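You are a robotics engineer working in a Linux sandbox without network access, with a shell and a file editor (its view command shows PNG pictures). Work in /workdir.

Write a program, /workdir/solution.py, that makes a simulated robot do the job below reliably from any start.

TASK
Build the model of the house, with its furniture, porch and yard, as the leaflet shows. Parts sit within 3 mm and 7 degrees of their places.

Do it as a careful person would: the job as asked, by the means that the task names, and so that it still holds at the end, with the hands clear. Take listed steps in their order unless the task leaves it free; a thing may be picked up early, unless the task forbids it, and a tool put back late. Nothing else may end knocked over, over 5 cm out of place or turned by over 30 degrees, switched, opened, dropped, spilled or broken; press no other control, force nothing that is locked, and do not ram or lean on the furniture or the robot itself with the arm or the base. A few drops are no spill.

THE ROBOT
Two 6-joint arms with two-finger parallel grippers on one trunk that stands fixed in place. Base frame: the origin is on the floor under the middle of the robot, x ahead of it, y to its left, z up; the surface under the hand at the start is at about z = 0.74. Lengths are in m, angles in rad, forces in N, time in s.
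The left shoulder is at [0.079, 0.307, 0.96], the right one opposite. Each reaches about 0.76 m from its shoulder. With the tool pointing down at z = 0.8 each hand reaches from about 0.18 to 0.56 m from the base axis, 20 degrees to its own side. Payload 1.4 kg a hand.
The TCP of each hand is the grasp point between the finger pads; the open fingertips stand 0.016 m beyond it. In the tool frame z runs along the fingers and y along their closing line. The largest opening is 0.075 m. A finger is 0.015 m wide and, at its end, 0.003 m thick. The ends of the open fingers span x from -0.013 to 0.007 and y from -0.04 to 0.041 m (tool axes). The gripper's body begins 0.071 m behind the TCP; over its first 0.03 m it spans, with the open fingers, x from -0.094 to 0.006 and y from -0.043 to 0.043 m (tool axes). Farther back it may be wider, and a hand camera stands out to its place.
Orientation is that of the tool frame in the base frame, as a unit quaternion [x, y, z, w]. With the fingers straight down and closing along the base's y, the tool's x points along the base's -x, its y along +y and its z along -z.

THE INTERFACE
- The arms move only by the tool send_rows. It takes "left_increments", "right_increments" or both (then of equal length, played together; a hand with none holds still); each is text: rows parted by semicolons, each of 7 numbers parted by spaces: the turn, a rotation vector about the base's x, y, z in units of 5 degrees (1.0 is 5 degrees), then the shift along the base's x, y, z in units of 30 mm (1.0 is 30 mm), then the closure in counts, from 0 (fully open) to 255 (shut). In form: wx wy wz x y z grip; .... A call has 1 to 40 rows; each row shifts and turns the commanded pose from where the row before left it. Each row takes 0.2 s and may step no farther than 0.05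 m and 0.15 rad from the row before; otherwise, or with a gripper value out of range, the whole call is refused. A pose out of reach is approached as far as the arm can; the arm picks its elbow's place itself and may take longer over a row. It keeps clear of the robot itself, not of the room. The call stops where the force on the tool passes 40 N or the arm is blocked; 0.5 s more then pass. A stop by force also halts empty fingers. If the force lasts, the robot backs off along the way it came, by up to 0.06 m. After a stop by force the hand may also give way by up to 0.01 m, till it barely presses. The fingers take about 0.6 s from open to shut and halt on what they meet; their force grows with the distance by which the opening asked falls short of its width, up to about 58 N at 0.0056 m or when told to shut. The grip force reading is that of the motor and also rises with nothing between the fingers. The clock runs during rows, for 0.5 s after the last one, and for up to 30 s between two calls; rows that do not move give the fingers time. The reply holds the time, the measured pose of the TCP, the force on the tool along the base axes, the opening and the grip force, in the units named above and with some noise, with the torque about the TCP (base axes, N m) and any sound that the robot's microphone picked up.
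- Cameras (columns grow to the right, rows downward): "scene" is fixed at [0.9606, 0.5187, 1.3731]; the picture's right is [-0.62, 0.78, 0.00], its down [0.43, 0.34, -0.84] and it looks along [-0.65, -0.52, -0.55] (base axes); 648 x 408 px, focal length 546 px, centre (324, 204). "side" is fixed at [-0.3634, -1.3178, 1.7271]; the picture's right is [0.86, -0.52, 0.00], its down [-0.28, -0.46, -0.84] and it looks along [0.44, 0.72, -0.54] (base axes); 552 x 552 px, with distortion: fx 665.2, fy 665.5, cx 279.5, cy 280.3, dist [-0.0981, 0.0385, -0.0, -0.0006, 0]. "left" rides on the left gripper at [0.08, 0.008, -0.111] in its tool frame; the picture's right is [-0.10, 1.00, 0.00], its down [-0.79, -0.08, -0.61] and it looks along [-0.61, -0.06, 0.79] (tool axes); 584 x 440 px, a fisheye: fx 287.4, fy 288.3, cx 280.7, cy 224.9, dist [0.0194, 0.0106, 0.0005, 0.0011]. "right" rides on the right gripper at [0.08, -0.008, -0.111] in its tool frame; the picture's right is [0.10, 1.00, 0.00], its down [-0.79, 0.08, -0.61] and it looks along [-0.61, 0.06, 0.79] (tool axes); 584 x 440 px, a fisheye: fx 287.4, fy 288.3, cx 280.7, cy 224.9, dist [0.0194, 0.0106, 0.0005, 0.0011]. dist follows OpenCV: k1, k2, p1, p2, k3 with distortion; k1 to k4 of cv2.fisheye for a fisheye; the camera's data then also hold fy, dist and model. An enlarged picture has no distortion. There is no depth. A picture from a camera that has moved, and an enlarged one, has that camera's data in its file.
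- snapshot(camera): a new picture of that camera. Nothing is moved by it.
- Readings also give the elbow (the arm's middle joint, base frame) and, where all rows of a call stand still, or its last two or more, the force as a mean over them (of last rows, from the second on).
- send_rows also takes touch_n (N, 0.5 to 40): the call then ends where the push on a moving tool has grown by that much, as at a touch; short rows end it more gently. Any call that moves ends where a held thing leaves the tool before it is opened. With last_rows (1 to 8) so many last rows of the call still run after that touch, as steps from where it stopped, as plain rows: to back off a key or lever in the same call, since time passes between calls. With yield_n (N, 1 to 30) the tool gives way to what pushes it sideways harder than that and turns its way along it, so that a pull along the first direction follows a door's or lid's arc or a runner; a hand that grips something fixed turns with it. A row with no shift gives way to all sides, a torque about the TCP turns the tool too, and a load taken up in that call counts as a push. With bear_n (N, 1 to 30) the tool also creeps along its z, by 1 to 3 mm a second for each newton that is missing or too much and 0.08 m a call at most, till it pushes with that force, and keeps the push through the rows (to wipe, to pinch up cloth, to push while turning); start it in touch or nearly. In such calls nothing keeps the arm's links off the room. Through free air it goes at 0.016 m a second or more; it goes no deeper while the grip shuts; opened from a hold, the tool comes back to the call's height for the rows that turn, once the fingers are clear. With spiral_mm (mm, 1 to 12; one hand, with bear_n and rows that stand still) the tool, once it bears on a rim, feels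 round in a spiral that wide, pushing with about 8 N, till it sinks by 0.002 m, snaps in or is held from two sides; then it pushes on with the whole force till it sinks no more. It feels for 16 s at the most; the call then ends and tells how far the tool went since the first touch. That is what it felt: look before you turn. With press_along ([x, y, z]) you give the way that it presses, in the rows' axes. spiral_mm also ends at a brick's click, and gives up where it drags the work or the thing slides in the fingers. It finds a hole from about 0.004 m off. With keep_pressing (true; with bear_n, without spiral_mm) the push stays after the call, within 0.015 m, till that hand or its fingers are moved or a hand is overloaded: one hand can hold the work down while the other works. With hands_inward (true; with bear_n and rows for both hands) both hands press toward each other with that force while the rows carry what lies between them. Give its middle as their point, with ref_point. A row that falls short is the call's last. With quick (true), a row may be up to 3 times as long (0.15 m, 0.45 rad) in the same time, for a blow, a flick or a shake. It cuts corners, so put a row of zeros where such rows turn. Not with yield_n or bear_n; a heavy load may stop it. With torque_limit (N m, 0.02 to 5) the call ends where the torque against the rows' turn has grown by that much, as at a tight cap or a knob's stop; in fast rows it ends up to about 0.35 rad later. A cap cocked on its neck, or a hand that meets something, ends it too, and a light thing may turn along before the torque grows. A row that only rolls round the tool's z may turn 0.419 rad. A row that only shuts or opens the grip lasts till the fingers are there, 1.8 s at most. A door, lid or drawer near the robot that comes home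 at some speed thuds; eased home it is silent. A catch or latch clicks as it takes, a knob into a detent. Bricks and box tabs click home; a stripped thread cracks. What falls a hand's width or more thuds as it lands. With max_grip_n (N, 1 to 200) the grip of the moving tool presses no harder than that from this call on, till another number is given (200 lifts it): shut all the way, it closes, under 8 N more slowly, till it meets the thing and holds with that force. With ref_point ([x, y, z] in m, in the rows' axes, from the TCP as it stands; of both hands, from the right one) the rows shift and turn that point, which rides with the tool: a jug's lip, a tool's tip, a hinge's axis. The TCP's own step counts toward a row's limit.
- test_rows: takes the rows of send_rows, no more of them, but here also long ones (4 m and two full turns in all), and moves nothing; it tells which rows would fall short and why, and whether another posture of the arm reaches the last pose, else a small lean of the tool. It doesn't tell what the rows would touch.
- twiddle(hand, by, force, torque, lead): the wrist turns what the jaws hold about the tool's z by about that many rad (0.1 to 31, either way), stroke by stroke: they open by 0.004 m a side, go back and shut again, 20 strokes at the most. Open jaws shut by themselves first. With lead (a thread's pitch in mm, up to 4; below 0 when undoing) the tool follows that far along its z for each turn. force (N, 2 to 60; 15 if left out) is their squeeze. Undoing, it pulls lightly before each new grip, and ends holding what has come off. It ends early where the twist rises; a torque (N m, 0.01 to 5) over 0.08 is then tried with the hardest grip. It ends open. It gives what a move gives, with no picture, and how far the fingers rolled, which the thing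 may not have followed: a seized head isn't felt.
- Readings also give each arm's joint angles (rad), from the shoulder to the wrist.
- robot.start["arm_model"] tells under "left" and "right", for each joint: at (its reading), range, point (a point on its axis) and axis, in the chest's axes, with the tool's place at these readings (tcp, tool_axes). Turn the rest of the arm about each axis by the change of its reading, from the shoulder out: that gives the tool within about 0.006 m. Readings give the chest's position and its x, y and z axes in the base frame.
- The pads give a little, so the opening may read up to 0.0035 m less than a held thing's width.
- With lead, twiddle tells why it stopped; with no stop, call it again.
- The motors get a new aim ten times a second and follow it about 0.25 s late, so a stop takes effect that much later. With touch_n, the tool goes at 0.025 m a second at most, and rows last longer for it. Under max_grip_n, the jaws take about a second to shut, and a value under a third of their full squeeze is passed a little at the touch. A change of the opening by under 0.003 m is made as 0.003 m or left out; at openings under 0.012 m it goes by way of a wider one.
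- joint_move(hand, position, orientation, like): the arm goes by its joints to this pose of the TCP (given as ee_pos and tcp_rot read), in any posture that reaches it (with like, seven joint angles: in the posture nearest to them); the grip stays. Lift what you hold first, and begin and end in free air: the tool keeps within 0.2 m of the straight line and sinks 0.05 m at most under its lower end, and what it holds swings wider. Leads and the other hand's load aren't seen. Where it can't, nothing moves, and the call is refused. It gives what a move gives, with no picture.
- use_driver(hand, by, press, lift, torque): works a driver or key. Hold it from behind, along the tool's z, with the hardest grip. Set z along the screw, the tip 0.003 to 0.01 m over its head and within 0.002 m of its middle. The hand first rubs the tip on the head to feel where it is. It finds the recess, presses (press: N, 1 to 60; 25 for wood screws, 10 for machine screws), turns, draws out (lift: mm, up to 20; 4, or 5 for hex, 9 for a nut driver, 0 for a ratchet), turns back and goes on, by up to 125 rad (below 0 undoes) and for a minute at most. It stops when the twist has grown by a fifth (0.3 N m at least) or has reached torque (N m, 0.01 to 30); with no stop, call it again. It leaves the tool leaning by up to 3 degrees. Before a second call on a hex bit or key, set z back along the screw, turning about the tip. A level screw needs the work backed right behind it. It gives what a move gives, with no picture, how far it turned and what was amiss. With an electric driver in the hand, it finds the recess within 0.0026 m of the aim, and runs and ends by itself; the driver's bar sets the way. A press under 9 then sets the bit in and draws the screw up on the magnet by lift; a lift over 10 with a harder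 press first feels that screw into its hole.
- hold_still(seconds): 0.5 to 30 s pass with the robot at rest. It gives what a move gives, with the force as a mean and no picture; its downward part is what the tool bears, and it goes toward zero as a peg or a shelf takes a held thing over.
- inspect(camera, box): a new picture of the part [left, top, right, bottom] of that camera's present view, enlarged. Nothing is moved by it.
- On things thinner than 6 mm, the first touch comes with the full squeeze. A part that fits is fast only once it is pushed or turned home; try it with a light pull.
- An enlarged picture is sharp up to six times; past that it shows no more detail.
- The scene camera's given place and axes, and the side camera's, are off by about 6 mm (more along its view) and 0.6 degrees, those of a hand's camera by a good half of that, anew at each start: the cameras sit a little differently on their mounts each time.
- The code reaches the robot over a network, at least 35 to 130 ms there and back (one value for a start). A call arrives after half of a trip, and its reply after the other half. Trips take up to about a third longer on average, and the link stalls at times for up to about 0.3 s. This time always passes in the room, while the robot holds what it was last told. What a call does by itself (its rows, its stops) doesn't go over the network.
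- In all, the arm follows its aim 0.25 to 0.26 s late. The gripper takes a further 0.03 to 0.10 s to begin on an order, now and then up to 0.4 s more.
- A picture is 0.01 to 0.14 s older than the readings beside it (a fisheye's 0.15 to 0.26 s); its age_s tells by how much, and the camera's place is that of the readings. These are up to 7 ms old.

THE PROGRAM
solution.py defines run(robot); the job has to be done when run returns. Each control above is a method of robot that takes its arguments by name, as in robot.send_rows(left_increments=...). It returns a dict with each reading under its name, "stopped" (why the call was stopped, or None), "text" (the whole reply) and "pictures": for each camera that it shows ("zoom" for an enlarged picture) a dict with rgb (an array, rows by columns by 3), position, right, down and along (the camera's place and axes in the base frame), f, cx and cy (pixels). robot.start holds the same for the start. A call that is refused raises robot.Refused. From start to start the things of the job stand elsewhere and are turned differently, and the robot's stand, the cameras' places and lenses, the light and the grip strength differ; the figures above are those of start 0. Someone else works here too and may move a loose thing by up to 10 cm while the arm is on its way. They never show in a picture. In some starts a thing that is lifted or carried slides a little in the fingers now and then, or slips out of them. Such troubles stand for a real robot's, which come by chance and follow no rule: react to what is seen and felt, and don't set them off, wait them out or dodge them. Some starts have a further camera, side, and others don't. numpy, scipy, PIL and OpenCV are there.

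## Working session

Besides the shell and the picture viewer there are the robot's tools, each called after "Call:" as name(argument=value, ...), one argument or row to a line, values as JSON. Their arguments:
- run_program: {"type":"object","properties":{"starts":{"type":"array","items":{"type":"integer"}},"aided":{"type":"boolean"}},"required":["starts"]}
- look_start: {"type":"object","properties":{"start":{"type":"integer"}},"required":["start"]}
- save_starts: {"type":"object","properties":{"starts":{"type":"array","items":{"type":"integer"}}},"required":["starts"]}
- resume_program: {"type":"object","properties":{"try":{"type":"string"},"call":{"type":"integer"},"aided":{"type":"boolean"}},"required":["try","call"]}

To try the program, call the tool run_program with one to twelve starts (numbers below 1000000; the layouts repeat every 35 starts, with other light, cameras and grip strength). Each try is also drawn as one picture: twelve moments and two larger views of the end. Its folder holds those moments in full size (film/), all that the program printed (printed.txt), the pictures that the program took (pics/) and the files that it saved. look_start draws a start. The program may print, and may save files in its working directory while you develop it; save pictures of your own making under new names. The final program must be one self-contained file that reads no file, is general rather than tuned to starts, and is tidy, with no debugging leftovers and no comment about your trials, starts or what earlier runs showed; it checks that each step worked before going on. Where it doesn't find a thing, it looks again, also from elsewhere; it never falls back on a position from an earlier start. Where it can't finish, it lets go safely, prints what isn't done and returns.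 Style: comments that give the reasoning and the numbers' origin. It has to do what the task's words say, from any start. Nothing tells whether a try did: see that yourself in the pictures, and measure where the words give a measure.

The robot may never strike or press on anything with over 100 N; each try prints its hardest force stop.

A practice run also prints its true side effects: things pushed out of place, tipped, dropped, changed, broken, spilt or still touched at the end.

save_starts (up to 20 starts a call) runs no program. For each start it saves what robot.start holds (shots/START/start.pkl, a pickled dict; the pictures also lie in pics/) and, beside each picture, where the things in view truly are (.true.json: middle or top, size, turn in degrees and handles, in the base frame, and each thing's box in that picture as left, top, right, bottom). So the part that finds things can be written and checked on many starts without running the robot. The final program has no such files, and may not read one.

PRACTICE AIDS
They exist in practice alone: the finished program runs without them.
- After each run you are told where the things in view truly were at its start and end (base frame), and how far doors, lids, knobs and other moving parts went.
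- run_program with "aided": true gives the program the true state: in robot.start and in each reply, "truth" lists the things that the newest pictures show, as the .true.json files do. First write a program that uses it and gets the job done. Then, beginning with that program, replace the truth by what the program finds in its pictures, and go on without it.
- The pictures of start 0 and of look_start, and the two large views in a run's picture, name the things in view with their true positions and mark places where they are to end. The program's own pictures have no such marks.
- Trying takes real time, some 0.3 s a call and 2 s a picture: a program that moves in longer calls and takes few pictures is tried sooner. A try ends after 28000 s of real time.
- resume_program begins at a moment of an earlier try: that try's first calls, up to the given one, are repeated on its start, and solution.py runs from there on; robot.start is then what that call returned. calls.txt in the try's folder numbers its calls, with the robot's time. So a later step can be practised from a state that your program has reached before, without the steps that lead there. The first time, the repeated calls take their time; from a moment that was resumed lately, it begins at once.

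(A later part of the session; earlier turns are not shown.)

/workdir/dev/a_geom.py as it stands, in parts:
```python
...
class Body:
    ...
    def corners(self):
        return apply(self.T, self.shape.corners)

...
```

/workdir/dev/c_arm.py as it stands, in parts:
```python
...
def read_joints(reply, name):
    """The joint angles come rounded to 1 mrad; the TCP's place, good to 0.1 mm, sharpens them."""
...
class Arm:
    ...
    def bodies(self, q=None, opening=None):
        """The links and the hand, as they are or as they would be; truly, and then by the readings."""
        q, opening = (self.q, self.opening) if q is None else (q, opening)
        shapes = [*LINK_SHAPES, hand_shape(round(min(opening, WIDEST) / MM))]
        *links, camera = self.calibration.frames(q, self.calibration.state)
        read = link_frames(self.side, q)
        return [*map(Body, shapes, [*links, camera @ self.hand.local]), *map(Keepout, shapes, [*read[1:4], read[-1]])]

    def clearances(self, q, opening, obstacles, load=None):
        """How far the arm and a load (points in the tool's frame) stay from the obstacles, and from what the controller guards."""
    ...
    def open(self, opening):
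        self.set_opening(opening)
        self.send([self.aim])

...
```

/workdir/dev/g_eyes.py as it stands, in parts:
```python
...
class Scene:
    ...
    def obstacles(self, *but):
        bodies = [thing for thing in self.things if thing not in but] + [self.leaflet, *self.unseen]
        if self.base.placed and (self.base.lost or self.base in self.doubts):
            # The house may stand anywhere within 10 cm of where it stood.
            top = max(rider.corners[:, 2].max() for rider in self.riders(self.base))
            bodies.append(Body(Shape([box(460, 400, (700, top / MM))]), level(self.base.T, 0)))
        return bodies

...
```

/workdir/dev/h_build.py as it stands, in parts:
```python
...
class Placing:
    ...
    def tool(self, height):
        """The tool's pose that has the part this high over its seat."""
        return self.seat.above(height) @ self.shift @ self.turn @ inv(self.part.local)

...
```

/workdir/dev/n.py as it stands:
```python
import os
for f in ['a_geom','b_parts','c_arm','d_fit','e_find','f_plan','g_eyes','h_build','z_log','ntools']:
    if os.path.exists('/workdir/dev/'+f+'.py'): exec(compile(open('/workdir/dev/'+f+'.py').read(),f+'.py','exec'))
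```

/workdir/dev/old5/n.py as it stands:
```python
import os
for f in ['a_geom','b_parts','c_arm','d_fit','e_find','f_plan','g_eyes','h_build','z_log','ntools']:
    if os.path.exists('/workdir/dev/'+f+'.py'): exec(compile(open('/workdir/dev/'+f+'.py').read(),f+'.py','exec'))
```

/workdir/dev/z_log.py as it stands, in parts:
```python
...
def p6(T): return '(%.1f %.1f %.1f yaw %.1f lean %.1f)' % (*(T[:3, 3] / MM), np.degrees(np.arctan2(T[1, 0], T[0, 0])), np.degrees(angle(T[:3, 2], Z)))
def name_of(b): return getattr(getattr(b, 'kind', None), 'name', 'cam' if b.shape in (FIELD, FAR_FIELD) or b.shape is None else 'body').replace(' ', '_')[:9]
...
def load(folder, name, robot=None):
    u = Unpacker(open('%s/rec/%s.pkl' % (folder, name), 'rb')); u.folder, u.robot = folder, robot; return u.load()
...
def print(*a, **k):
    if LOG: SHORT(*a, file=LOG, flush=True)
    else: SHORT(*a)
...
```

```bash
cd /workdir/dev; cat f_plan.py
```

```text
# ----------------------------------------------------------------------------------------------
# Planning: which hand takes a part by which grasp, and the way there. Costs are in units of
# "about as risky as a tool that leans by 45 degrees"; what can't be done costs inf.
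# ----------------------------------------------------------------------------------------------

TAKE_GAP, LEAVE_GAP = 14 * MM, 8 * MM  # how much wider than a part the fingers are before and after
STANDOFF = 40 * MM                     # a hand looks at a part from here, and leaves it to here
OVERHEAD = 16 * MM                     # a part arrives this far above where it could touch its seat
MARGIN = 18 * MM                       # what a travelling hand keeps from everything
# From its camera, a hand's fingers are seen between 30 and 55 degrees off the tool's axis.
CLEAR_VIEW, BEHIND_FINGERS = 18 * DEG, 42 * DEG
SPARES = 0.05, 0, -0.03                # rad kept from the joints' ends: as a rule, and if need be; room shrinks alike
REGRASP = 5                            # the cost of changing the grasp on the way


class Part(Body):
    def __init__(self, kind, T=None, parent=None):
        super().__init__(kind.shape, T, parent)
        self.kind, self.lost = kind, T is None
        self.shunned = []  # the grasps that have failed on it
        self.alarm = GONE  # the support below which it is doubted
        self.score = 1     # how well it showed at the last close look
        self.searches = self.reseats = self.misses = self.failures = 0  # misses before it is held, failures while it is
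        self.buried = False  # it sits badly, and what covers it has to come off
        self.squared = None  # in a hand: how it was meant to sit in the fingers

    @property
    def placed(self):
        """Whether it has ever been seen."""
        return self.local is not None

    @property
    def seated(self):
        return isinstance(self.parent, Part)

    @property
    def bar(self):
        """The support at which it counts as seen. If close looks keep finding it where a hand has missed it, it just shows poorly."""
        return max(FAINT.get(self.kind, SHOWN) - 0.04 * self.misses, GONE + 0.05)

    @property
    def play(self):
        """How it may stand in a seat, as a covariance: the narrower its foot, the more it can lean and turn."""
        x, y, _ = np.ptp(self.shape.corners[self.shape.corners[:, 2] <= 0], axis=0) / MM
        axes = np.kron(np.eye(2), self.local[:3, :3])
        return axes @ spread(np.minimum((30 / y, 30 / x, 80 / max(x, y)), 3.5), (0.8, 0.8, 0.4)) @ axes.T

    def square(self):
        """The pads draw a held part between them and square it up; it can only slide and turn along them."""
        self.local = nudged(self.squared, difference(self.local, self.squared) * (0, 1, 0, 1, 0, 1))

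    def near(self, other, margin=0):
        return length(self.middle - other.middle) < self.shape.radius + margin


class Seat(Part):
    """A place for a part. Its gates are the heights at which the part has to be threaded on its way down."""

    def __init__(self, kind, local, parent, gates=None, below=None):
        super().__init__(kind, local, parent)
        self.gates, self.below = gates or (kind.depth,), below  # below is the seat of what it is on

    def above(self, height):
        return shifted(self.T, self.parent.T[:3, 2] * height)

    @property
    def ideal(self):
        """Where it would be if what it is on had no play."""
        return self.below.ideal @ self.local if self.below else self.T

    def way_round(self, part):
        turns = self.kind.turns
        return turns[length(difference(inv(self.T) @ part.T, turns)[:, :3]).argmin()]

    def landing(self, part):
        """Where a part comes to stand that is let go just above it."""
        turn = self.way_round(part)
        return self.T @ nudged(turn, difference(inv(self.T) @ part.T, turn) * (0, 0, 1, 1, 1, 0))

    def misfit(self, part):
        """How far the part's middle is from its ideal place, and by how much it is turned."""
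        T, turned = inv(self.ideal) @ part.T, inv(self.T @ self.way_round(part)) @ part.T
        turns = length(difference(turned, np.eye(4))[:3]) if len(self.kind.turns) <= 4 else angle(T[:3, 2], Z)
        return length(apply(T, self.shape.middle) - self.shape.middle), turns

    def holds(self, part):
        """Whether the part is down in it, whatever it makes of the play."""
        *aside, height = apply(inv(self.T), part.T[:3, 3])
        return part.kind is self.kind and np.hypot(*aside) < 4.5 * MM and abs(height) < 3 * MM and self.misfit(part)[1] < 9 * DEG

    def true(self, part):
        """The task allows 3 mm and 7 degrees. Some is kept for the error of measuring, and for the play of what the floor carries."""
        return all(np.less(self.misfit(part), ((1.4 if self.kind is FLOOR else 2.4) * MM, 5 * DEG)))

    def tolerates(self, part):
        return all(np.less(self.misfit(part), (2.9 * MM, 6.5 * DEG)))


def backed(tool, distance=STANDOFF):
    return tool @ pose(p=-Z * distance)


def rate(arm, tools, openings, obstacles, spare):
    """The cost of each row of tool poses; its first pose is the one at the work."""
    shape = tools.shape[:-3]
    tools, openings = tools.reshape(-1, *tools.shape[-3:]), np.broadcast_to(openings, shape).ravel().clip(None, WIDEST)
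    cost, ease, room = np.full(len(tools), np.inf), np.ones(len(tools)), np.ones(len(tools))
    ok = np.flatnonzero((slack(joints_for(arm.side, tools[:, 0])) > -0.35) & (tools[:, 0, 2, 2] < 0.3))
    for k in range(tools.shape[1]):
        if len(ok):
            q = arm.joints(tools[ok, k], 2)
            ease[ok] = np.minimum(ease[ok], slack(q))
            q, ok = q[ease[ok] > spare], ok[ease[ok] > spare]
        if len(ok):
            room[ok] = np.minimum(room[ok], arm.clearance(q, openings[ok], obstacles))
            ok = ok[room[ok] > (spare - 0.05) * 0.03]
    cost[ok] = ((angle(tools[ok, 0, :3, 2], -Z) / (45 * DEG)) ** 2 + 2 * (1 - np.minimum(ease[ok] / 0.3, 1)) ** 2
                + 2 * (1 - np.minimum(room[ok] / (5 * MM), 1)) ** 2)
    return cost.reshape(shape)


def take_costs(arm, kind, T, grasps, widths, obstacles, spare=SPARES[0]):
    """For a part that stands at T: by grasp and by the way round."""
    tools = T @ kind.turns @ grasps[:, None]
    ways = np.stack([tools, backed(tools), shifted(tools, Z * (kind.depth + 10 * MM))], 2)
    return rate(arm, ways, widths[:, None] + TAKE_GAP, obstacles, spare)


def put_costs(arm, seat, grasps, widths, obstacles, spare=SPARES[0], short=0):
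    """By grasp and by the way round. The part is let go short of its seat by this much."""
    held = seat.kind.turns @ grasps[:, None]
    low = seat.above(short) @ held
    ways = np.stack([low, seat.above(seat.gates[0] + OVERHEAD) @ held, backed(low, STANDOFF / 2)], 2)
    return rate(arm, ways, widths[:, None] + LEAVE_GAP, obstacles, spare)


def route(arm, goal, obstacles):
    """Joint angles to go through to goal, keeping a margin from all things, except near the two ends."""
    ends = np.array([arm.q, goal])
    load = arm.cargo
    opening = arm.opening if arm.load else max(arm.opening, WIDEST * (1 - arm.grip / 255))
    room = arm.clearances(ends, opening, obstacles, load)

    def free(q):
        need = (room - MM + slope * length((q[:, None] - ends) * LEVERS)[..., None]).min(1).clip(None, margin)
        return (arm.clearances(q, opening, obstacles, load) >= need).all(1)

    tools = arm.tool(ends)
    exits = [way for d in (0.03, 0.06, 0.1) for way in (shifted(tools, Z * d), backed(tools, d))]
    for slope, count, margin in ((0.25, 0, MARGIN), (0.25, 150, MARGIN), (0.1, 400, MARGIN), (0.05, 400, MARGIN / 2), (0, 400, MARGIN / 3)):
        between = ends[0] + RANDOM.uniform(-0.2, 1.2, (count, 1)).clip(0, 1) * (ends[1] - ends[0])
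        between += RANDOM.normal(size=(count, 6)) * RANDOM.uniform(0, 0.35, (count, 1))
        nodes = arm.joints(np.concatenate([*exits, shifted(arm.tool(between), RANDOM.uniform(0, 0.18, (count, 1)) * Z)]), 1)
        nodes = np.vstack([arm.trail[-8 if count else -1:], nodes[slack(nodes) > 0]])
        nodes = np.vstack([ends, nodes[free(nodes)][:70]])
        span = length((nodes[:, None] - nodes) * LEVERS)
        cost, sound = span + 0.04, set()
        # Legs are checked only as the shortest way comes to need them.
        for _ in range(150):
            distance, before = dijkstra(cost, indices=0, return_predecessors=True)
            if np.isinf(distance[1]):
                break
            path = [1]
            while path[0]:
                path.insert(0, before[path[0]])
            for a, b in itertools.pairwise(path):
                if (a, b) not in sound and not free(np.linspace(nodes[a], nodes[b], int(span[a, b] / 0.01) + 3)).all():
                    cost[a, b] = cost[b, a] = np.inf
                    break
                sound.add((a, b))
            else:
                return nodes[path[1:]]
    raise NoWay(f'the {arm.name} arm has no free way')


def viewpoints(arm, target, distances, obstacles, bearing=CLEAR_VIEW):
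    """The joint angles from which the hand's camera has target at this angle from the tool's axis."""
    azimuth, pitch, roll, distance = (v.ravel() for v in np.meshgrid(
        np.arange(0, 360, 20) * DEG, np.arange(10, 81, 14) * DEG, np.array([0, -35, 35, -70, 70]) * DEG, distances))
    sight = about(2, azimuth) @ about(1, -pitch) @ about(2, roll)
    R = sight @ about(1, bearing) @ DOWN
    q = arm.joints(pose(R, target + sight[:, :, 2] * distance[:, None] - R @ inv(arm.hand.local)[:3, 3]), 2)
    q = q[slack(q) > 0.1]
    return q[arm.clearance(q, WIDEST, obstacles, arm.cargo) > MARGIN] if len(q) else q


def telling(eye, body, others, blind):
    """How many of a body's edge points show from eye, and how well they tell its place along blind."""
    points, along = body.shape.seen_edges(apply(inv(body.T), eye), body.shape.radius / 16)
    sight = apply(body.T, points) - eye
    across = unit(np.cross(sight, along @ body.T[:3, :3].T))[cast(others, eye, unit(sight)) > length(sight) - 0.3 * MM]
    return (0.08 + (across @ blind) ** 2).sum()


def meetings(giver, taker, given, taken, widths, part, obstacles):
    """The giver's joint angles at which both hands can have the part by these grasps, or None."""
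    places = np.array(list(itertools.product((0.27, 0.33, 0.39), (-0.12, -0.04, 0.04, 0.12), (0.88, 0.93, 0.98, 1.03))))
    poses = pose(Rotation.random(6000, RANDOM).as_matrix(), RANDOM.choice(places, 6000)) @ pose(p=-part.shape.middle)
    poses = poses[(slack(joints_for(giver.side, poses @ given)) > 0.1) & (slack(joints_for(taker.side, poses @ taken)) > 0.1)]
    if not len(poses):
        return None
    cost = poses[:, 2, 3] * 10  # the lower, the shorter a fall
    for arm, grasp, width in zip((giver, taker), (given, taken), widths):
        cost = cost + rate(arm, np.stack([poses @ grasp, backed(poses @ grasp)], 1), width + TAKE_GAP, obstacles, 0.15)
    for k in np.argsort(cost)[:min(12, np.isfinite(cost).sum())]:
        q = giver.joints(poses[k] @ given)
        taking = taker.joints(np.array([poses[k] @ taken, backed(poses[k] @ taken)]))
        if (gaps(apply(poses[k], part.shape.skin(8 * MM)), 0, obstacles).min() > 15 * MM
                and taker.clearance(taking, widths[1] + TAKE_GAP, giver.bodies(q, widths[0] + LEAVE_GAP)).min() > 2 * MM):
            return q
    return None


def next_move(arms, part, seat, spots, obstacles, spare):
    """The first move of the cheapest way to get a part into its seat.

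    ('take', arm, grasp, width), ('put', arm, seat, turn) or ('pass', giver, q, taker, grasp, width).
    If no one grasp will do, the part is set down at one of the spots, or changes hands, or both.
    """
    kind, holder = part.kind, next((arm for arm in arms if arm.load is part), None)
    grasps, widths, costs = kind.grasps
    if spare < SPARES[0] and not holder:  # where the usual grasps won't do, one between them may
        pinch = pose(p=Z * Kind.PINCH)
        changes = RANDOM.uniform(-1, 1, (3, len(grasps), 6)) * six((0, 5, 0), (2, 0, 2))
        grasps = np.concatenate([grasps, *(grasps @ pinch @ nudged(np.eye(4), changes) @ inv(pinch))])
        widths, costs = np.tile(widths, 4), np.r_[costs, np.tile(costs + 0.3, 3)]
    for grasp in part.shunned:
        costs = costs + 1.5 * np.exp(-length(difference(kind.turns @ grasps[:, None], grasp) / six(20, 6)).min(1) ** 2)
    if holder:
        own = inv(part.local)[None], np.array([holder.opening + MM])
        starts = {holder: (np.zeros(1), *own)}
    else:
        taking = {arm: take_costs(arm, kind, part.T, grasps, widths, obstacles, spare) + costs[:, None] for arm in arms}
        starts = {arm: (cost.min(1), grasps, widths) for arm, cost in taking.items()}
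    allowance = (min(spare, 0), kind.drop) if holder else (SPARES[0], 0)
    options = []

    def offer(cost, arm, i, move):
        if np.isfinite(cost):
            grasp = None if holder else kind.turns[taking[arm][i].argmin()] @ grasps[i]
            options.append((cost, move if holder else ('take', arm, grasp, widths[i])))

    def offer_puts(place, then):
        for arm, (cost, held, held_widths) in starts.items():
            some = np.flatnonzero(np.isfinite(cost))
            if len(some):
                total = put_costs(arm, place, held[some], held_widths[some], obstacles, *allowance) + cost[some, None] + then
                i, k = np.unravel_index(total.argmin(), total.shape)
                offer(total.min(), arm, some[i], ('put', arm, place, kind.turns[k]))

    def best():
        return min(options, key=lambda option: option[0], default=(np.inf, None))

    offer_puts(seat, 0)
    if spots and best()[0] > REGRASP + 3:
        finish = {arm: put_costs(arm, seat, grasps, widths, obstacles).min(1) + costs for arm in arms}
        useful = []
        for spot in spots():
            then = min((take_costs(arm, kind, spot.T, grasps[ok], widths[ok], obstacles).min(1) + cost[ok]).min(initial=np.inf)
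                       for arm, cost in finish.items() for ok in [np.isfinite(cost)])
            if np.isfinite(then) and (holder or length(spot.middle - part.middle) > 5 * MM):
                useful.append((spot, then + REGRASP))
                offer_puts(*useful[-1])
            if len(options) > 8:
                break
        if best()[0] > 2 * REGRASP + 5:
            for giver, (cost, held, held_widths) in starts.items():
                taker = next(arm for arm in arms if arm is not giver)
                onward = np.min([finish[taker]] + [put_costs(taker, spot, grasps, widths, obstacles).min(1) + then + costs
                                                   for spot, then in useful[:4]], 0)
                for total, i, grasp, width in passes(kind, (cost, held, held_widths), (onward, grasps, widths))[:25]:
                    q = meetings(giver, taker, held[i], grasp, (held_widths[i], width), part, obstacles)
                    if q is not None:
                        offer(total + REGRASP, giver, i, ('pass', giver, q, taker, grasp, width))
                        break
    if not options:
        raise NoWay(f'no grasp brings the {kind.name} to its place')
    return best()[1]


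def passes(kind, giving, taking):
    """Pairs of grasps that leave room for both hands, cheapest first: cost, giver's number, grasp, width."""
    (cost, held, held_widths), (onward, grasps, widths) = giving, taking
    turns = kind.turns[::max(1, len(kind.turns) // 4)]
    takers = np.flatnonzero(np.isfinite(onward))
    takers = takers[np.argsort(onward[takers] + RANDOM.random(len(takers)))[:70]]
    pairs = []
    for i in np.argsort(cost + RANDOM.random(len(cost)))[:min(20, np.isfinite(cost).sum())] if len(takers) else ():
        giver = [Body(hand_shape(round((held_widths[i] + LEAVE_GAP) / MM)), held[i])]
        tools = turns[:, None] @ grasps[takers]
        room = gaps(apply(tools, hand_points(np.minimum(widths[takers] + TAKE_GAP, WIDEST))), HAND_RADII, giver).min(2)
        pairs += [(cost[i] + onward[takers[j]] + 2 * (1 - min(room[k, j] / (10 * MM), 1)), i, tools[k, j], widths[takers[j]])
                  for k, j in zip(*np.nonzero(room > 3 * MM))]
    return sorted(pairs, key=lambda pair: pair[0])
```

```bash
cd /workdir/dev; cat > e2.py <<'E'
exec(open('n.py').read())
# clearance along recorded moves: e2.py RUN state c0 c1
F=glob.glob('/workdir/runs/'+sys.argv[1]+'*')[0]
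sc=load(F,'s%04d'%int(sys.argv[2]))
moves,sends=pickle.load(open(F+'/rec/moves.pkl','rb'))
def nm(b): return name_of(b) if hasattr(b,'kind') else type(b).__name__
for c in range(int(sys.argv[3]),int(sys.argv[4])+1):
    name,k,r=moves[c-1]
    if name!='send_rows': continue
    h='left' if 'left_increments' in k else 'right'; arm=sc.arms[h=='right']
    q0=read_joints(moves[c-2][2],h) if h+'_joint angles' in moves[c-2][2] else arm.q
    q1=read_joints(r,h); print('call',c,h,len(k[h+'_increments'].split(';')))
    obs=[t for t in sc.things if getattr(t,'seated',0)]
    for q in np.linspace(q0,q1,13):
        cl=[(arm.clearances(q[None],r[h+'_opening'],[o],arm.cargo)[0,0]*1e3).round(1) for o in obs]
        print('  ',(arm.tool(q)[:3,3]*1e3).round(),arm.tool(q)[:3,2].round(2),[(nm(o),float(x)) for o,x in sorted(zip(obs,cl),key=lambda a:a[1])[:3]])
    arm.q=q1
for t in sc.things:
    if getattr(t,'seated',0): print(nm(t),p6(t.T),t.corners[:,2].max())
E
python3 e2.py 033_start81 538 539 540; python3 e2.py 033_start81 546 547 550 | head -60
```

```text
call 539 right 12
   [311.  10. 820.] [ 0.01  0.02 -1.  ] [('tree', 7.3), ('porch_roo', 9.1), ('doorway_w', 10.6)]
   [321.   4. 825.] [ 0.01  0.02 -1.  ] [('tree', -1.1), ('doorway_w', 4.2), ('porch_roo', 5.9)]
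   [330.  -3. 831.] [ 0.01  0.02 -1.  ] [('doorway_w', -2.7), ('tree', -2.1), ('short_bri', 2.3)]
   [339. -10. 837.] [ 0.01  0.02 -1.  ] [('doorway_w', -3.6), ('short_bri', -1.2), ('tree', 6.7)]
   [348. -18. 843.] [ 0.01  0.02 -1.  ] [('doorway_w', 0.6), ('short_bri', 4.6), ('porch_roo', 6.8)]
   [357. -26. 849.] [ 0.01  0.02 -1.  ] [('doorway_w', 9.1), ('porch_roo', 9.5), ('short_bri', 11.6)]
   [365. -34. 855.] [ 0.01  0.01 -1.  ] [('doorway_w', 5.1), ('short_bri', 10.4), ('porch_roo', 12.0)]
   [373. -43. 861.] [ 0.01  0.01 -1.  ] [('doorway_w', 10.9), ('porch_roo', 12.6), ('short_bri', 15.2)]
   [380. -52. 867.] [ 0.01  0.01 -1.  ] [('porch_roo', 16.0), ('doorway_w', 16.8), ('short_bri', 22.2)]
   [388. -62. 873.] [ 0.01  0.01 -1.  ] [('porch_roo', 20.9), ('doorway_w', 22.8), ('short_bri', 28.1)]
   [394. -71. 879.] [ 0.01  0.01 -1.  ] [('porch_roo', 27.1), ('doorway_w', 28.8), ('short_bri', 36.5)]
   [401. -81. 885.] [ 0.01  0.01 -1.  ] [('porch_roo', 33.9), ('doorway_w', 34.9), ('long_bric', 35.4)]
   [407. -91. 891.] [ 0.01  0.01 -1.  ] [('porch_roo', 39.5), ('sofa', 40.0), ('table', 40.0)]
call 540 right 19
   [407. -91. 891.] [ 0.01  0.01 -1.  ] [('porch_roo', 39.5), ('sofa', 40.0), ('table', 40.0)]
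   [ 423. -119.  889.] [ 0.01  0.01 -1.  ] [('long_bric', 39.6), ('short_bri', 39.6), ('sofa', 40.0)]
   [ 437. -148.  888.] [ 0.01  0.01 -1.  ] [('long_bric', 38.0), ('short_bri', 38.0), ('sofa', 40.0)]
   [ 448. -178.  886.] [ 0.01  0.   -1.  ] [('long_bric', 36.4), ('short_bri', 36.4), ('sofa', 40.0)]
   [ 457. -209.  884.] [ 0.01  0.   -1.  ] [('long_bric', 34.7), ('short_bri', 34.7), ('sofa', 40.0)]
   [ 464. -241.  883.] [ 0.01  0.   -1.  ] [('sofa', 40.0), ('table', 40.0), ('doorway_w', 40.0)]
   [ 468. -274.  881.] [ 0.01 -0.   -1.  ] [('sofa', 40.0), ('table', 40.0), ('doorway_w', 40.0)]
   [ 469. -307.  879.] [ 0.01 -0.   -1.  ] [('sofa', 40.0), ('table', 40.0), ('doorway_w', 40.0)]
   [ 467. -340.  877.] [ 0.01 -0.   -1.  ] [('sofa', 40.0), ('table', 40.0), ('doorway_w', 40.0)]
   [ 463. -373.  875.] [ 0. -0. -1.] [('sofa', 40.0), ('table', 40.0), ('doorway_w', 40.0)]
   [ 456. -406.  872.] [ 0. -0. -1.] [('sofa', 40.0), ('table', 40.0), ('doorway_w', 40.0)]
   [ 446. -439.  870.] [-0. -0. -1.] [('sofa', 40.0), ('table', 40.0), ('doorway_w', 40.0)]
   [ 433. -470.  867.] [-0. -0. -1.] [('sofa', 40.0), ('table', 40.0), ('doorway_w', 40.0)]
sofa (422.0 -53.6 771.0 yaw -92.6 lean 0.7) 0.792650179903864
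table (407.3 -113.0 771.0 yaw -92.2 lean 0.5) 0.7927781399836971
doorway_w (356.1 -78.8 771.2 yaw 87.9 lean 0.2) 0.8333080407415606
long_bric (460.6 -82.7 771.3 yaw 87.9 lean 0.1) 0.8334065027250459
short_bri (406.2 -153.2 771.3 yaw -2.1 lean 0.2) 0.833511820078926
short_bri (411.5 -9.3 771.3 yaw -2.0 lean 0.2) 0.8334087020850571
column (329.1 -59.4 771.0 yaw -92.1 lean 0.2) 0.8270436021235075
column (327.5 -96.7 771.0 yaw -92.1 lean 0.2) 0.827027387931375
porch_roo (328.0 -78.4 821.1 yaw 87.8 lean 0.2) 0.846137284378881
sign (306.9 -165.5 771.4 yaw 88.1 lean 0.2) 0.8114300413381598
tree (317.7 22.7 771.5 yaw 156.3 lean 0.2) 0.829495791701074
call 547 right 6
   [ 434. -472.  817.] [-0.01  0.   -1.  ] [('sofa', 40.0), ('table', 40.0), ('doorway_w', 40.0)]
   [ 434. -472.  821.] [-0.01  0.   -1.  ] [('sofa', 40.0), ('table', 40.0), ('doorway_w', 40.0)]
   [ 434. -472.  825.] [-0.01  0.   -1.  ] [('sofa', 40.0), ('table', 40.0), ('doorway_w', 40.0)]
   [ 434. -472.  829.] [-0.01  0.   -1.  ] [('sofa', 40.0), ('table', 40.0), ('doorway_w', 40.0)]
   [ 434. -472.  834.] [-0.01  0.   -1.  ] [('sofa', 40.0), ('table', 40.0), ('doorway_w', 40.0)]
   [ 434. -472.  838.] [-0.01  0.   -1.  ] [('sofa', 40.0), ('table', 40.0), ('doorway_w', 40.0)]
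   [ 434. -472.  842.] [-0.  0. -1.] [('sofa', 40.0), ('table', 40.0), ('doorway_w', 40.0)]
   [ 434. -472.  846.] [-0.  0. -1.] [('sofa', 40.0), ('table', 40.0), ('doorway_w', 40.0)]
   [ 434. -472.  850.] [-0.  0. -1.] [('sofa', 40.0), ('table', 40.0), ('doorway_w', 40.0)]
   [ 434. -472.  855.] [-0.  0. -1.] [('sofa', 40.0), ('table', 40.0), ('doorway_w', 40.0)]
   [ 434. -472.  859.] [-0.  0. -1.] [('sofa', 40.0), ('table', 40.0), ('doorway_w', 40.0)]
   [ 433. -472.  863.] [-0.  0. -1.] [('sofa', 40.0), ('table', 40.0), ('doorway_w', 40.0)]
   [ 433. -472.  868.] [-0.    0.01 -1.  ] [('sofa', 40.0), ('table', 40.0), ('doorway_w', 40.0)]
call 548 right 25
   [ 433. -472.  868.] [-0.    0.01 -1.  ] [('sofa', 40.0), ('table', 40.0), ('doorway_w', 40.0)]
   [ 438. -447.  874.] [-0.    0.01 -1.  ] [('sofa', 40.0), ('table', 40.0), ('doorway_w', 40.0)]
   [ 441. -421.  880.] [-0.    0.01 -1.  ] [('sofa', 40.0), ('table', 40.0), ('doorway_w', 40.0)]
   [ 444. -396.  885.] [-0.    0.01 -1.  ] [('sofa', 40.0), ('table', 40.0), ('doorway_w', 40.0)]
   [ 446. -371.  891.] [-0.    0.01 -1.  ] [('sofa', 40.0), ('table', 40.0), ('doorway_w', 40.0)]
   [ 448. -346.  896.] [-0.    0.01 -1.  ] [('sofa', 40.0), ('table', 40.0), ('doorway_w', 40.0)]
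   [ 448. -322.  902.] [-0.    0.01 -1.  ] [('sofa', 40.0), ('table', 40.0), ('doorway_w', 40.0)]
   [ 448. -298.  907.] [-0.    0.01 -1.  ] [('sofa', 40.0), ('table', 40.0), ('doorway_w', 40.0)]
   [ 447. -276.  912.] [-0.    0.01 -1.  ] [('sofa', 40.0), ('table', 40.0), ('doorway_w', 40.0)]
   [ 445. -253.  916.] [-0.    0.01 -1.  ] [('sofa', 40.0), ('table', 40.0), ('doorway_w', 40.0)]
   [ 443. -232.  921.] [-0.01  0.01 -1.  ] [('sofa', 40.0), ('table', 40.0), ('doorway_w', 40.0)]
   [ 439. -212.  925.] [-0.01  0.01 -1.  ] [('sofa', 40.0), ('table', 40.0), ('doorway_w', 40.0)]
   [ 435. -193.  929.] [-0.01  0.   -1.  ] [('sofa', 40.0), ('table', 40.0), ('doorway_w', 40.0)]
call 549 right 6
   [ 435. -193.  929.] [-0.01  0.   -1.  ] [('sofa', 40.0), ('table', 40.0), ('doorway_w', 40.0)]
   [ 436. -192.  926.] [-0.01  0.   -1.  ] [('sofa', 40.0), ('table', 40.0), ('doorway_w', 40.0)]
   [ 436. -192.  924.] [-0.01  0.   -1.  ] [('sofa', 40.0), ('table', 40.0), ('doorway_w', 40.0)]
   [ 436. -192.  921.] [-0.  0. -1.] [('sofa', 40.0), ('table', 40.0), ('doorway_w', 40.0)]
   [ 436. -192.  918.] [-0.  0. -1.] [('sofa', 40.0), ('table', 40.0), ('doorway_w', 40.0)]
   [ 437. -191.  916.] [-0.  0. -1.] [('long_bric', 39.3), ('short_bri', 39.3), ('sofa', 40.0)]
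   [ 437. -191.  913.] [-0.  0. -1.] [('long_bric', 36.7), ('short_bri', 36.7), ('sofa', 40.0)]
   [ 437. -191.  911.] [-0.  0. -1.] [('short_bri', 34.0), ('long_bric', 34.1), ('sofa', 40.0)]
   [ 437. -191.  908.] [-0.  0. -1.] [('short_bri', 31.7), ('long_bric', 32.2), ('sofa', 40.0)]
   [ 437. -191.  905.] [-0.  0. -1.] [('short_bri', 29.9), ('long_bric', 30.4), ('sofa', 40.0)]
   [ 437. -190.  903.] [-0.  0. -1.] [('short_bri', 29.7), ('long_bric', 30.2), ('sofa', 40.0)]
   [ 437. -190.  900.] [-0.  0. -1.] [('short_bri', 29.5), ('long_bric', 30.1), ('sofa', 40.0)]
   [ 437. -190.  898.] [-0.  0. -1.] [('short_bri', 29.3), ('long_bric', 29.9), ('sofa', 40.0)]
call 550 left 26
   [208. 106. 902.] [ 0.56 -0.48 -0.67] [('sofa', 30.2), ('table', 30.2), ('doorway_w', 30.2)]
   [210.  89. 909.] [ 0.56 -0.48 -0.67] [('sofa', 40.0), ('table', 40.0), ('doorway_w', 40.0)]
   [212.  73. 916.] [ 0.56 -0.48 -0.67] [('sofa', 40.0), ('table', 40.0), ('doorway_w', 40.0)]
   [216.  56. 923.] [ 0.56 -0.48 -0.67] [('sofa', 40.0), ('table', 40.0), ('doorway_w', 40.0)]
   [220.  38. 929.] [ 0.56 -0.49 -0.67] [('sofa', 40.0), ('table', 40.0), ('doorway_w', 40.0)]
   [226.  21. 935.] [ 0.55 -0.49 -0.67] [('sofa', 40.0), ('table', 40.0), ('doorway_w', 40.0)]
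   [232.   3. 940.] [ 0.55 -0.49 -0.67] [('sofa', 40.0), ('table', 40.0), ('doorway_w', 40.0)]
   [239. -14. 945.] [ 0.55 -0.49 -0.67] [('sofa', 40.0), ('table', 40.0), ('doorway_w', 40.0)]
   [247. -31. 949.] [ 0.55 -0.5  -0.67] [('sofa', 40.0), ('table', 40.0), ('doorway_w', 40.0)]
   [256. -48. 953.] [ 0.55 -0.5  -0.67] [('sofa', 40.0), ('table', 40.0), ('doorway_w', 40.0)]
   [266. -64. 956.] [ 0.55 -0.5  -0.67] [('sofa', 40.0), ('table', 40.0), ('doorway_w', 40.0)]
   [277. -80. 959.] [ 0.54 -0.5  -0.67] [('sofa', 40.0), ('table', 40.0), ('doorway_w', 40.0)]
   [288. -96. 960.] [ 0.54 -0.51 -0.67] [('sofa', 40.0), ('table', 40.0), ('doorway_w', 40.0)]
sofa (422.0 -53.6 771.0 yaw -92.6 lean 0.7) 0.792650179903864
table (407.3 -113.0 771.0 yaw -92.2 lean 0.5) 0.7927781399836971
doorway_w (356.1 -78.8 771.2 yaw 87.9 lean 0.2) 0.8333080407415606
long_bric (460.6 -82.7 771.3 yaw 87.9 lean 0.1) 0.8334065027250459
```

View /workdir/runs/033_start81/film/08_1143s.png

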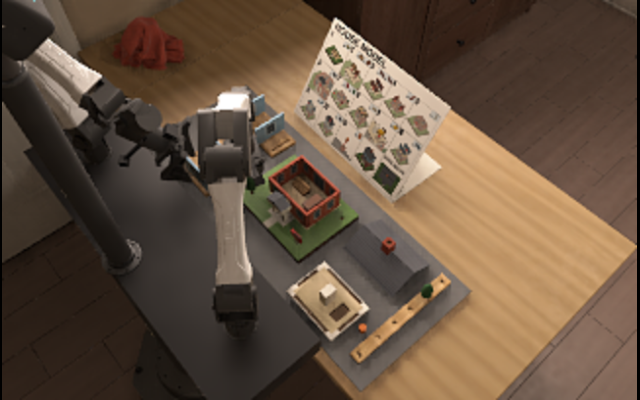

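```bash
cd /workdir/dev; cat > e3.py <<'E'
exec(open('n.py').read())
F=glob.glob('/workdir/runs/'+sys.argv[1]+'*')[0]
sc=load(F,'s%04d'%int(sys.argv[2]))
moves,sends=pickle.load(open(F+'/rec/moves.pkl','rb'))
def nm(b): return name_of(b) if hasattr(b,'kind') else type(b).__name__+str(np.round(b.middle*1e3))
arm=sc.arms[1]
obs=sc.obstacles(arm.load)+arm.other.bodies()
q0=arm.q; q1=read_joints(moves[538][2],'right')
print(arm.opening, arm.grip, arm.wary)
for op in (0.0498,0.0398):
  for q in np.linspace(q0,q1,13)[:7]:
    c=[(arm.clearances(q[None],op,[o],arm.cargo)[0]*1e3).round(1) for o in obs]
    print(op,' room',[(nm(o),x.tolist()) for o,x in sorted(zip(obs,c),key=lambda a:a[1].min())[:4]], (arm.clearances(q[None],op,[],arm.cargo)[0]*1e3).round(1))
E
python3 e3.py 033_start81 538; ./lg 033_start81 505 538 | cut -c1-200
```

```text
0.0498 85 0
0.0498  room [('Body[152. 153. 974.]', [-18.8, 40.0]), ('Keepout[123. 116. 986.]', [40.0, 6.6]), ('porch_roo', [8.4, 40.0]), ('doorway_w', [8.7, 40.0])] [40. 40.]
0.0498  room [('doorway_w', [-0.1, 40.0]), ('Body[152. 153. 974.]', [2.3, 40.0]), ('tree', [3.4, 40.0]), ('porch_roo', [5.1, 40.0])] [40. 40.]
0.0498  room [('doorway_w', [-4.0, 40.0]), ('tree', [-1.9, 40.0]), ('short_bri', [-1.2, 40.0]), ('porch_roo', [5.4, 40.0])] [40. 40.]
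0.0498  room [('doorway_w', [-3.6, 40.0]), ('short_bri', [-1.2, 40.0]), ('tree', [4.2, 40.0]), ('porch_roo', [12.1, 40.0])] [40. 40.]
0.0498  room [('doorway_w', [4.8, 40.0]), ('short_bri', [5.6, 40.0]), ('porch_roo', [7.7, 40.0]), ('tree', [15.4, 40.0])] [40. 40.]
0.0498  room [('porch_roo', [10.4, 40.0]), ('doorway_w', [11.1, 40.0]), ('short_bri', [14.1, 40.0]), ('tree', [27.5, 40.0])] [40. 40.]
0.0498  room [('doorway_w', [7.5, 40.0]), ('short_bri', [12.7, 40.0]), ('porch_roo', [13.0, 40.0]), ('column', [28.8, 40.0])] [40. 40.]
0.0398  room [('Body[152. 153. 974.]', [-18.8, 40.0]), ('Keepout[123. 116. 986.]', [40.0, 6.6]), ('tree', [7.3, 40.0]), ('porch_roo', [9.1, 40.0])] [40. 40.]
0.0398  room [('tree', [-1.1, 40.0]), ('Body[152. 153. 974.]', [2.3, 40.0]), ('doorway_w', [4.2, 40.0]), ('porch_roo', [5.9, 40.0])] [40. 40.]
0.0398  room [('doorway_w', [-2.7, 40.0]), ('tree', [-2.1, 40.0]), ('short_bri', [2.3, 40.0]), ('porch_roo', [5.4, 40.0])] [40. 40.]
0.0398  room [('doorway_w', [-3.6, 40.0]), ('short_bri', [-1.2, 40.0]), ('tree', [6.7, 40.0]), ('porch_roo', [7.7, 40.0])] [40. 40.]
0.0398  room [('doorway_w', [0.6, 40.0]), ('short_bri', [4.6, 40.0]), ('porch_roo', [6.8, 40.0]), ('tree', [18.9, 40.0])] [40. 40.]
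0.0398  room [('doorway_w', [9.1, 40.0]), ('porch_roo', [9.5, 40.0]), ('short_bri', [11.6, 40.0]), ('tree', [31.3, 40.0])] [40. 40.]
0.0398  room [('doorway_w', [5.1, 40.0]), ('short_bri', [10.4, 40.0]), ('porch_roo', [12.0, 40.0]), ('column', [27.0, 40.0])] [40. 40.]
  m95 c508 p[185, 186, 187] ok 1.7s lawn_base 0.69/703 tree 0.66/132 | cam[0.2 0 0 0.9 -0.2 -0.2] cam[0 0.1 -0.2 -0.3 -0.3 0.1] cam[0.3 0 -0.1 -0.6 -4.9 -5.2] tree[0 0.2 0 -0.9 0 0.9]
     rel [0.1 0.3 -0.1 1.1 3.7 92.2]
   fix c509 4 [0.2 0 -0.1 2.4 -0.5 0.5] lead [5 2 -3 12 2 2] F [1 0 0]
   glide c510 81 [-0.3 0.1 0.1 -2 -1.2 1.4] lead [4 10 0 -1 0 3] F [0 0 1]
   fix c511 3 [-0.2 0.3 0.2 -2 -0.1 -0.4] lead [2 8 -6 -3 -1 4] F [0 -1 0]
   fixed 0.70 [-0.2 -0.2 0 -3.9 3.5 1.7]
   fixed 0.70 [0 0 0 0.1 0.1 0.2]
  m96 c514 p[188, 189, 190] ok 1.2s lawn_base 0.67/689 tree 0.71/154 | cam[0.1 -0.1 -0.1 0.2 0.1 0.2] cam[0 0 0 0 -0.3 0.2] cam[0.2 0.1 0 3 -4.2 -2.2] tree[0.3 0 0.1 0 -0.2 -0.1]
     rel [0.1 -0.2 0.1 0.1 -1.3 12.1]
   fix c515 1 [-0.2 -0.1 0.2 -0.9 0.6 -0.1] lead [-1 7 -5 -3 -4 -1] F [3 2 -2]
   fix c516 1 [-0.2 -0.1 0.1 -0.2 0.4 -0.2] lead [-2 3 -2 -4 -7 -1] F [-1 0 -1]
   glide c517 9 [0.5 -0.2 0.1 1.5 2.2 5.4] lead [-1 13 15 -15 -4 2] F [0 1 4]
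   glide c518 5 [0.1 0.1 -0.1 1.3 -0.4 -1.7] lead [3 -8 -4 9 2 8] F [2 2 -1]
   fixed 0.70 [-0.2 -0.1 0 -3.2 4.4 2.2]
   fixed 0.70 [0 0 0 -0.1 0 0 ]
  m97 c521 p[191, 192, 193] ok 2.2s lawn_base 0.66/670 tree 0.69/168 | cam[0 0 0 -0.2 0.5 -0.9] cam[0 0 0 0 -0.4 0 ] cam[0.3 0 0 1.1 -4.1 -3.9] tree[0.3 -0.1 -0.2 -0.1 -0.3 -0.1]
     rel [0 0.3 0.1 -0.2 1.1 9.6]
   fix c522 3 [0.2 -0.2 -0.2 1.5 -0.6 0.4] lead [4 -5 -5 11 -1 5] F [-1 0 0]
   fix c523 2 [0.1 0 -0.1 1.6 -0.2 0.9] lead [6 5 -1 8 1 7] F [0 -1 0]
   fix c524 2 [-0.3 0.3 -0.1 -1 -2.3 -1 ] lead [7 5 -2 2 1 7] F [0 -3 0]
   fix c525 3 [0.1 0 -0.1 0.5 0.6 0.2] lead [7 3 -2 1 2 5] F [0 -1 0]
   glide c526 10 [0.2 -0.1 -0.1 -0.9 -0.2 3.2] lead [6 14 -1 -1 3 0] F [0 -1 2]
   glide c527 3 [-0.5 0.4 0.2 -0.4 -0.4 -2.8] lead [5 1 2 -9 1 2] F [-1 -1 0]
   fixed 0.70 [-0.3 -0.1 0 -2.5 4.9 3.8]
   fixed 0.70 [0 0 0 -0.1 0.1 0.2]
  m98 c530 p[194, 195, 196] ok 2.5s lawn_base 0.67/615 tree 0.68/130 | cam[0 -0.1 0 0 0 0.7] cam[0.1 0 0 0 -0.1 0 ] cam[0.3 0.1 -0.1 2.3 -4 -2.4] tree[0.1 0.5 0.2 0.2 -0.2 0.4]
     rel [-0.6 -0.9 0 1.1 -0.5 0.1]
   fix c531 1 [-0.4 0.2 0 -0.7 -0.7 -0.3] lead [4 -13 12 -16 -4 2] F [2 2 1]
   fix c532 1 [0.1 -0.1 0 -0.9 -1 -0.2] lead [3 -6 -1 -6 -5 2] F [1 1 0]
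   fix c533 1 [-0.3 0.2 0 -0.9 -0.9 0.1] lead [3 3 -3 -6 -5 2] F [-2 -3 -1]
   fix c534 1 [-0.2 0.1 0 -0.5 -0.3 0 ] lead [3 0 2 -19 -6 2] F [-2 -2 1]
   glide c536 20 [0.7 -0.5 0 0.5 3.1 -0.7] lead [3 -6 1 1 -6 -3] F [0 2 0]
  m99 c538 p[197, 198] ok 0.7s lawn_base 0.62/348 tree 0.72/152 | cam[0 -0.2 0 0.3 0.7 0 ] cam[0.1 0 0 0.2 -0.3 0.1] tree[-0.2 -0.2 0.9 0.2 0.1 0.2]
     rel [-0.2 -0.2 0.9 0.7 -0.5 0.2]
  result [-0.2 -0.2 0.9 0.7 -0.5 0.2] misfit 0.7 0.3
STEP c538 t968 mem 413
 TAKE c538 right tree (436.2 -472.7 761.1 yaw 88.0 lean 0.1) width 25.5 lean 0 [0 0 28]
   travel right 3 4.9s [0.1 -0.2 -0.1 2.1 -0.3 -0.9]
```

```bash
cd /workdir/dev; sed -n 1,321p a_geom.py | grep -n "def gaps" ; sed -n '/^class Solid/,$p' a_geom.py; grep -n "clearances\|\.clearance(" *.py | grep -v "^[a-z][0-9]" 
```

```text
306:def gaps(points, radii, bodies, far=0.02):
class Solid:
    """The convex hull of some points, in one colour."""

    def __init__(self, points, colour=None):
        points = np.array(points, float) * MM
        hull = ConvexHull(points)
        same = np.abs(hull.equations[:, None] - hull.equations).max(2) < 1e-6
        first, face_of = np.unique(same.argmax(1), return_inverse=True)
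        self.colour = colour
        self.planes = hull.equations[first]
        self.corners = points[hull.vertices]
        self.triangles = points[hull.simplices]
        self.edges = [(*points[list({*hull.simplices[i]} & {*hull.simplices[j]})], *self.planes[face_of[[i, j]], :3])
                      for i, neighbours in enumerate(hull.neighbors) for j in neighbours
                      if j > i and face_of[i] != face_of[j]]


def rectangle(x, y, z, centre=(0, 0)):
    return [(centre[0] + a * x / 2, centre[1] + b * y / 2, z) for a, b in ((-1, -1), (1, -1), (1, 1), (-1, 1))]


def circle(diameter, z, centre=(0, 0), n=16):
    angles = np.arange(n) * 2 * np.pi / n
    return [(centre[0] + diameter / 2 * np.cos(a), centre[1] + diameter / 2 * np.sin(a), z) for a in angles]


def box(x, y, z, colour=None):
    """A box from its two ends along each axis; a single number is a width about zero."""
    spans = [(-s / 2, s / 2) if np.isscalar(s) else s for s in (x, y, z)]
    return Solid(list(itertools.product(*spans)), colour)


def lathe(rings, colour=None, centre=(0, 0), n=16):
    """A round solid from its (diameter, height) pairs."""
    return Solid([p for diameter, z in rings for p in circle(diameter, z, centre, n)], colour)


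def outline(points, normal=Z, closed=True):
    """Painted lines or the rim of a hole, on a face with this normal."""
    points = np.array(points, float) * MM
    ends = zip(points, np.roll(points, -1, 0)) if closed else itertools.pairwise(points)
    return [(a, b, normal, normal) for a, b in ends]


class Shape:
    """patches are (low corner, high corner, colour): boxes within which the surface is painted over."""

    def __init__(self, solids, lines=(), patches=()):
        self.solids, self.patches = solids, patches
        self.corners = np.vstack([s.corners for s in solids])
        self.low, self.high = self.corners.min(0), self.corners.max(0)
        self.middle = (self.low + self.high) / 2
        self.radius = length(self.corners - self.middle).max()
        self.planes = np.vstack([s.planes for s in solids])
        self.first = np.cumsum([0] + [len(s.planes) for s in solids[:-1]])
        edges = [e for s in solids for e in s.edges]
        self.edges = np.array(edges + list(lines))
        self.painted = np.arange(len(self.edges)) >= len(edges)

    def distance(self, points):
        """Signed distance of points; beyond corners it is on the small, safe side."""
        if len(points) > 4000:  # in batches, to spare the memory
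            return np.concatenate([self.distance(batch) for batch in np.array_split(points, len(points) // 4000 + 1)])
        heights = self.planes[:, :3] @ points.T + self.planes[:, 3:]
        return np.min([part.max(0) for part in np.split(heights, self.first[1:])], 0)

    def cast(self, origin, rays):
        """Where origin + t * ray first meets the shape: t, or inf for a miss."""
        slope = rays @ self.planes[:, :3].T
        slope[np.abs(slope) < 1e-12] = 1e-12
        t = -(self.planes[:, :3] @ origin + self.planes[:, 3]) / slope
        enter = np.maximum.reduceat(np.where(slope < 0, t, -np.inf), self.first, axis=1)
        leave = np.minimum.reduceat(np.where(slope > 0, t, np.inf), self.first, axis=1)
        return np.where((enter > leave) | (enter < 0), np.inf, enter).min(1)

    def colours(self, points):
        """The name of the colour at each of these points of the surface."""
        heights = np.maximum.reduceat(points @ self.planes[:, :3].T + self.planes[:, 3], self.first, axis=1)
        names = np.array([s.colour for s in self.solids], object)[np.abs(heights).argmin(1)]
        for low, high, colour in self.patches:
            names[np.all((points / MM > low) & (points / MM < high), 1)] = colour
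        return names

    @functools.cache
    def edge_samples(self, spacing):
        """Points along the edges: place, direction, and the normals of the two faces that meet there."""
        a, b = self.edges[:, 0], self.edges[:, 1]
        count = np.round(length(b - a) / spacing).astype(int).clip(length(b - a) > 0.3 * spacing, None)
        which = np.repeat(np.arange(len(a)), count)
        along = np.concatenate([(np.arange(n) + 0.5) / max(n, 1) for n in count])
        points = a[which] + along[:, None] * (b - a)[which]
        n1, n2, painted = self.edges[which, 2], self.edges[which, 3], self.painted[which]
        keep, normals = np.ones(len(points), bool), []
        for n, m in ((n1, n2), (n2, n1)):
            beyond, off = 0.2 * MM * unit(m - n * (m * n).sum(1, keepdims=True)), 0.05 * MM * n
            # Where two solids join flush there is no edge to be seen: the face runs on beyond it.
            keep &= (self.distance(points + beyond - off) > 0) | (self.distance(points + beyond + off) < 0)
            # A face that is covered by another solid leaves the edge a mere line on the other face.
            normals.append(np.where(self.distance(points - beyond + off)[:, None] < 0, m, n))
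        keep |= painted | (self.colours(points + 0.1 * MM * n1) != self.colours(points - 0.1 * MM * (n1 + n2)))
        return tuple(v[keep] for v in (points, unit(b - a)[which], *normals))

    def seen_edges(self, eye, spacing):
        """The edge points that show from eye, were nothing in the way: place and direction; a foreshortened edge has fewer."""
        points, along, n1, n2 = self.edge_samples(2.0 ** np.round(np.log2(spacing)))
        sight = unit(eye - points)
        c1, c2 = (n1 * sight).sum(1), (n2 * sight).sum(1)
        shortening = length(np.cross(along, sight))
        # The facets of a round body show only as its outline. Lines on a face that is seen edge-on can't be told apart.
        facets = (1 * DEG < angle(n1, n2)) & (angle(n1, n2) < 37 * DEG)
        ok = np.where(facets, c1 * c2 < 0, np.maximum(c1, c2) > 0.15) & (shortening > 0.25)
        ok &= np.diff(np.floor(np.cumsum(shortening)), prepend=0) > 0
        ok[ok] = self.cast(eye, -sight[ok]) > length(eye - points[ok]) - 0.3 * MM
        return points[ok], along[ok] / shortening[ok, None]

    def core(self):
        """Points inside it, leaving out a peg below its origin, for holes aren't modelled."""
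        points = RANDOM.uniform(self.low, self.high, (600, 3))
        return points[(self.distance(points) < 0) & (points[:, 2] > min(0, self.high[2] - 5 * MM))]

    @functools.cache
    def skin(self, spacing):
        """The corners, and points all over the surface."""
        points = []
        for a, b, c in np.vstack([s.triangles for s in self.solids]):
            n = int(np.ceil(2 * max(length(e) for e in (b - a, c - a, c - b)) / spacing))
            i, j = np.nonzero(np.add.outer(np.arange(n + 1), np.arange(n + 1)) <= n)
            points.append(a + np.outer(i / n, b - a) + np.outer(j / n, c - a))
        points = np.vstack([self.corners] + points)
        points = points[self.distance(points) > -0.1 * MM]
        # Of each cell the point is kept that stands out most.
        points = points[np.argsort(-length(points - self.middle))]
        return points[np.unique(np.floor((points - self.middle) / spacing), axis=0, return_index=True)[1]]


class Body:
    """Something with a pose: a part, a fixture, a hand or a camera. It rides on its parent, if any."""
    lost = False  # whether it isn't known where it is

    def __init__(self, shape, local, parent=None):
        self.shape, self.local, self.parent = shape, local, parent

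    @property
    def T(self):
        return self.parent.T @ self.local if self.parent else self.local

    @property
    def middle(self):
        return apply(self.T, self.shape.middle)

    @property
    def corners(self):
        return apply(self.T, self.shape.corners)

    def lineage(self):
        return [self] + (self.parent.lineage() if self.parent else [])

    def attach(self, parent, T=None):
        """Ride on another parent from now on, standing at T or where it is."""
        T = self.T if T is None else T
        self.parent, self.local = parent, inv(parent.T) @ T if parent else T

    def cast(self, origin, rays):
        """As Shape.cast for unit rays in the outer frame; those that pass wide are sorted out first."""
        T, t = self.T, np.full(len(rays), np.inf)
        offset = apply(T, self.shape.middle) - origin
        near = offset @ offset - np.maximum(rays @ offset, 0) ** 2 < self.shape.radius ** 2
        if near.any():
            t[near] = self.shape.cast((origin - T[:3, 3]) @ T[:3, :3], rays[near] @ T[:3, :3])
        return t


def cast(bodies, origin, rays):
    """How far these unit rays get before they meet one of the bodies."""
    return np.min([np.full(len(rays), np.inf)] + [body.cast(origin, rays) for body in bodies], 0)


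def gaps(points, radii, bodies, far=0.02):
    """How far balls about these points stay from the bodies, told up to far."""
    flat = np.ascontiguousarray(points.reshape(-1, 3).T)
    radii = np.broadcast_to(radii, points.shape[:-1]).ravel()
    result = np.full(len(radii), far)
    if len(radii):
        low, high = flat - (radii + far), flat + (radii + far)
        lowest, highest = low.min(1), high.max(1)
        for body in bodies:
            T, corners = body.T, body.corners
            first, last = corners.min(0), corners.max(0)
            if np.all((lowest < last) & (highest > first)):
                near = np.flatnonzero(np.all((low < last[:, None]) & (high > first[:, None]), 0))
                distance = body.shape.distance((flat[:, near].T - T[:3, 3]) @ T[:3, :3])
                result[near] = np.minimum(result[near], distance - radii[near])
    return result.reshape(points.shape[:-1])
c_arm.py:270:    def clearances(self, q, opening, obstacles, load=None):
c_arm.py:287:        return self.clearances(*arguments).min(1)
f_plan.py:117:            room[ok] = np.minimum(room[ok], arm.clearance(q, openings[ok], obstacles))
f_plan.py:144:    room = arm.clearances(ends, opening, obstacles, load)
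f_plan.py:148:        return (arm.clearances(q, opening, obstacles, load) >= need).all(1)
f_plan.py:186:    return q[arm.clearance(q, WIDEST, obstacles, arm.cargo) > MARGIN] if len(q) else q
f_plan.py:211:                and taker.clearance(taking, widths[1] + TAKE_GAP, giver.bodies(q, widths[0] + LEAVE_GAP)).min() > 2 * MM):
g_eyes.py:109:            if arm.clearance(ahead, WIDEST, arm.other.bodies(), arm.cargo).min() > MARGIN:
h_build.py:49:        return next((opening for opening in openings if arm.clearance(q, opening, obstacles).min() > 3 * MM), openings[-1])
h_build.py:58:        room = arm.clearance(q.reshape(-1, 6), arm.opening, obstacles).reshape(len(q), -1)
h_build.py:327:        return arm.bodies(q[0], width + TAKE_GAP)[3:4], [other for other in others if arm.clearance(q, width + TAKE_GAP, [other]).min() < 2 * MM]
h_build.py:462:                    free = (slack(q) > 0) & (arm.clearance(q, arm.opening, self.obstacles(arm.load), arm.cargo) > 0)
```

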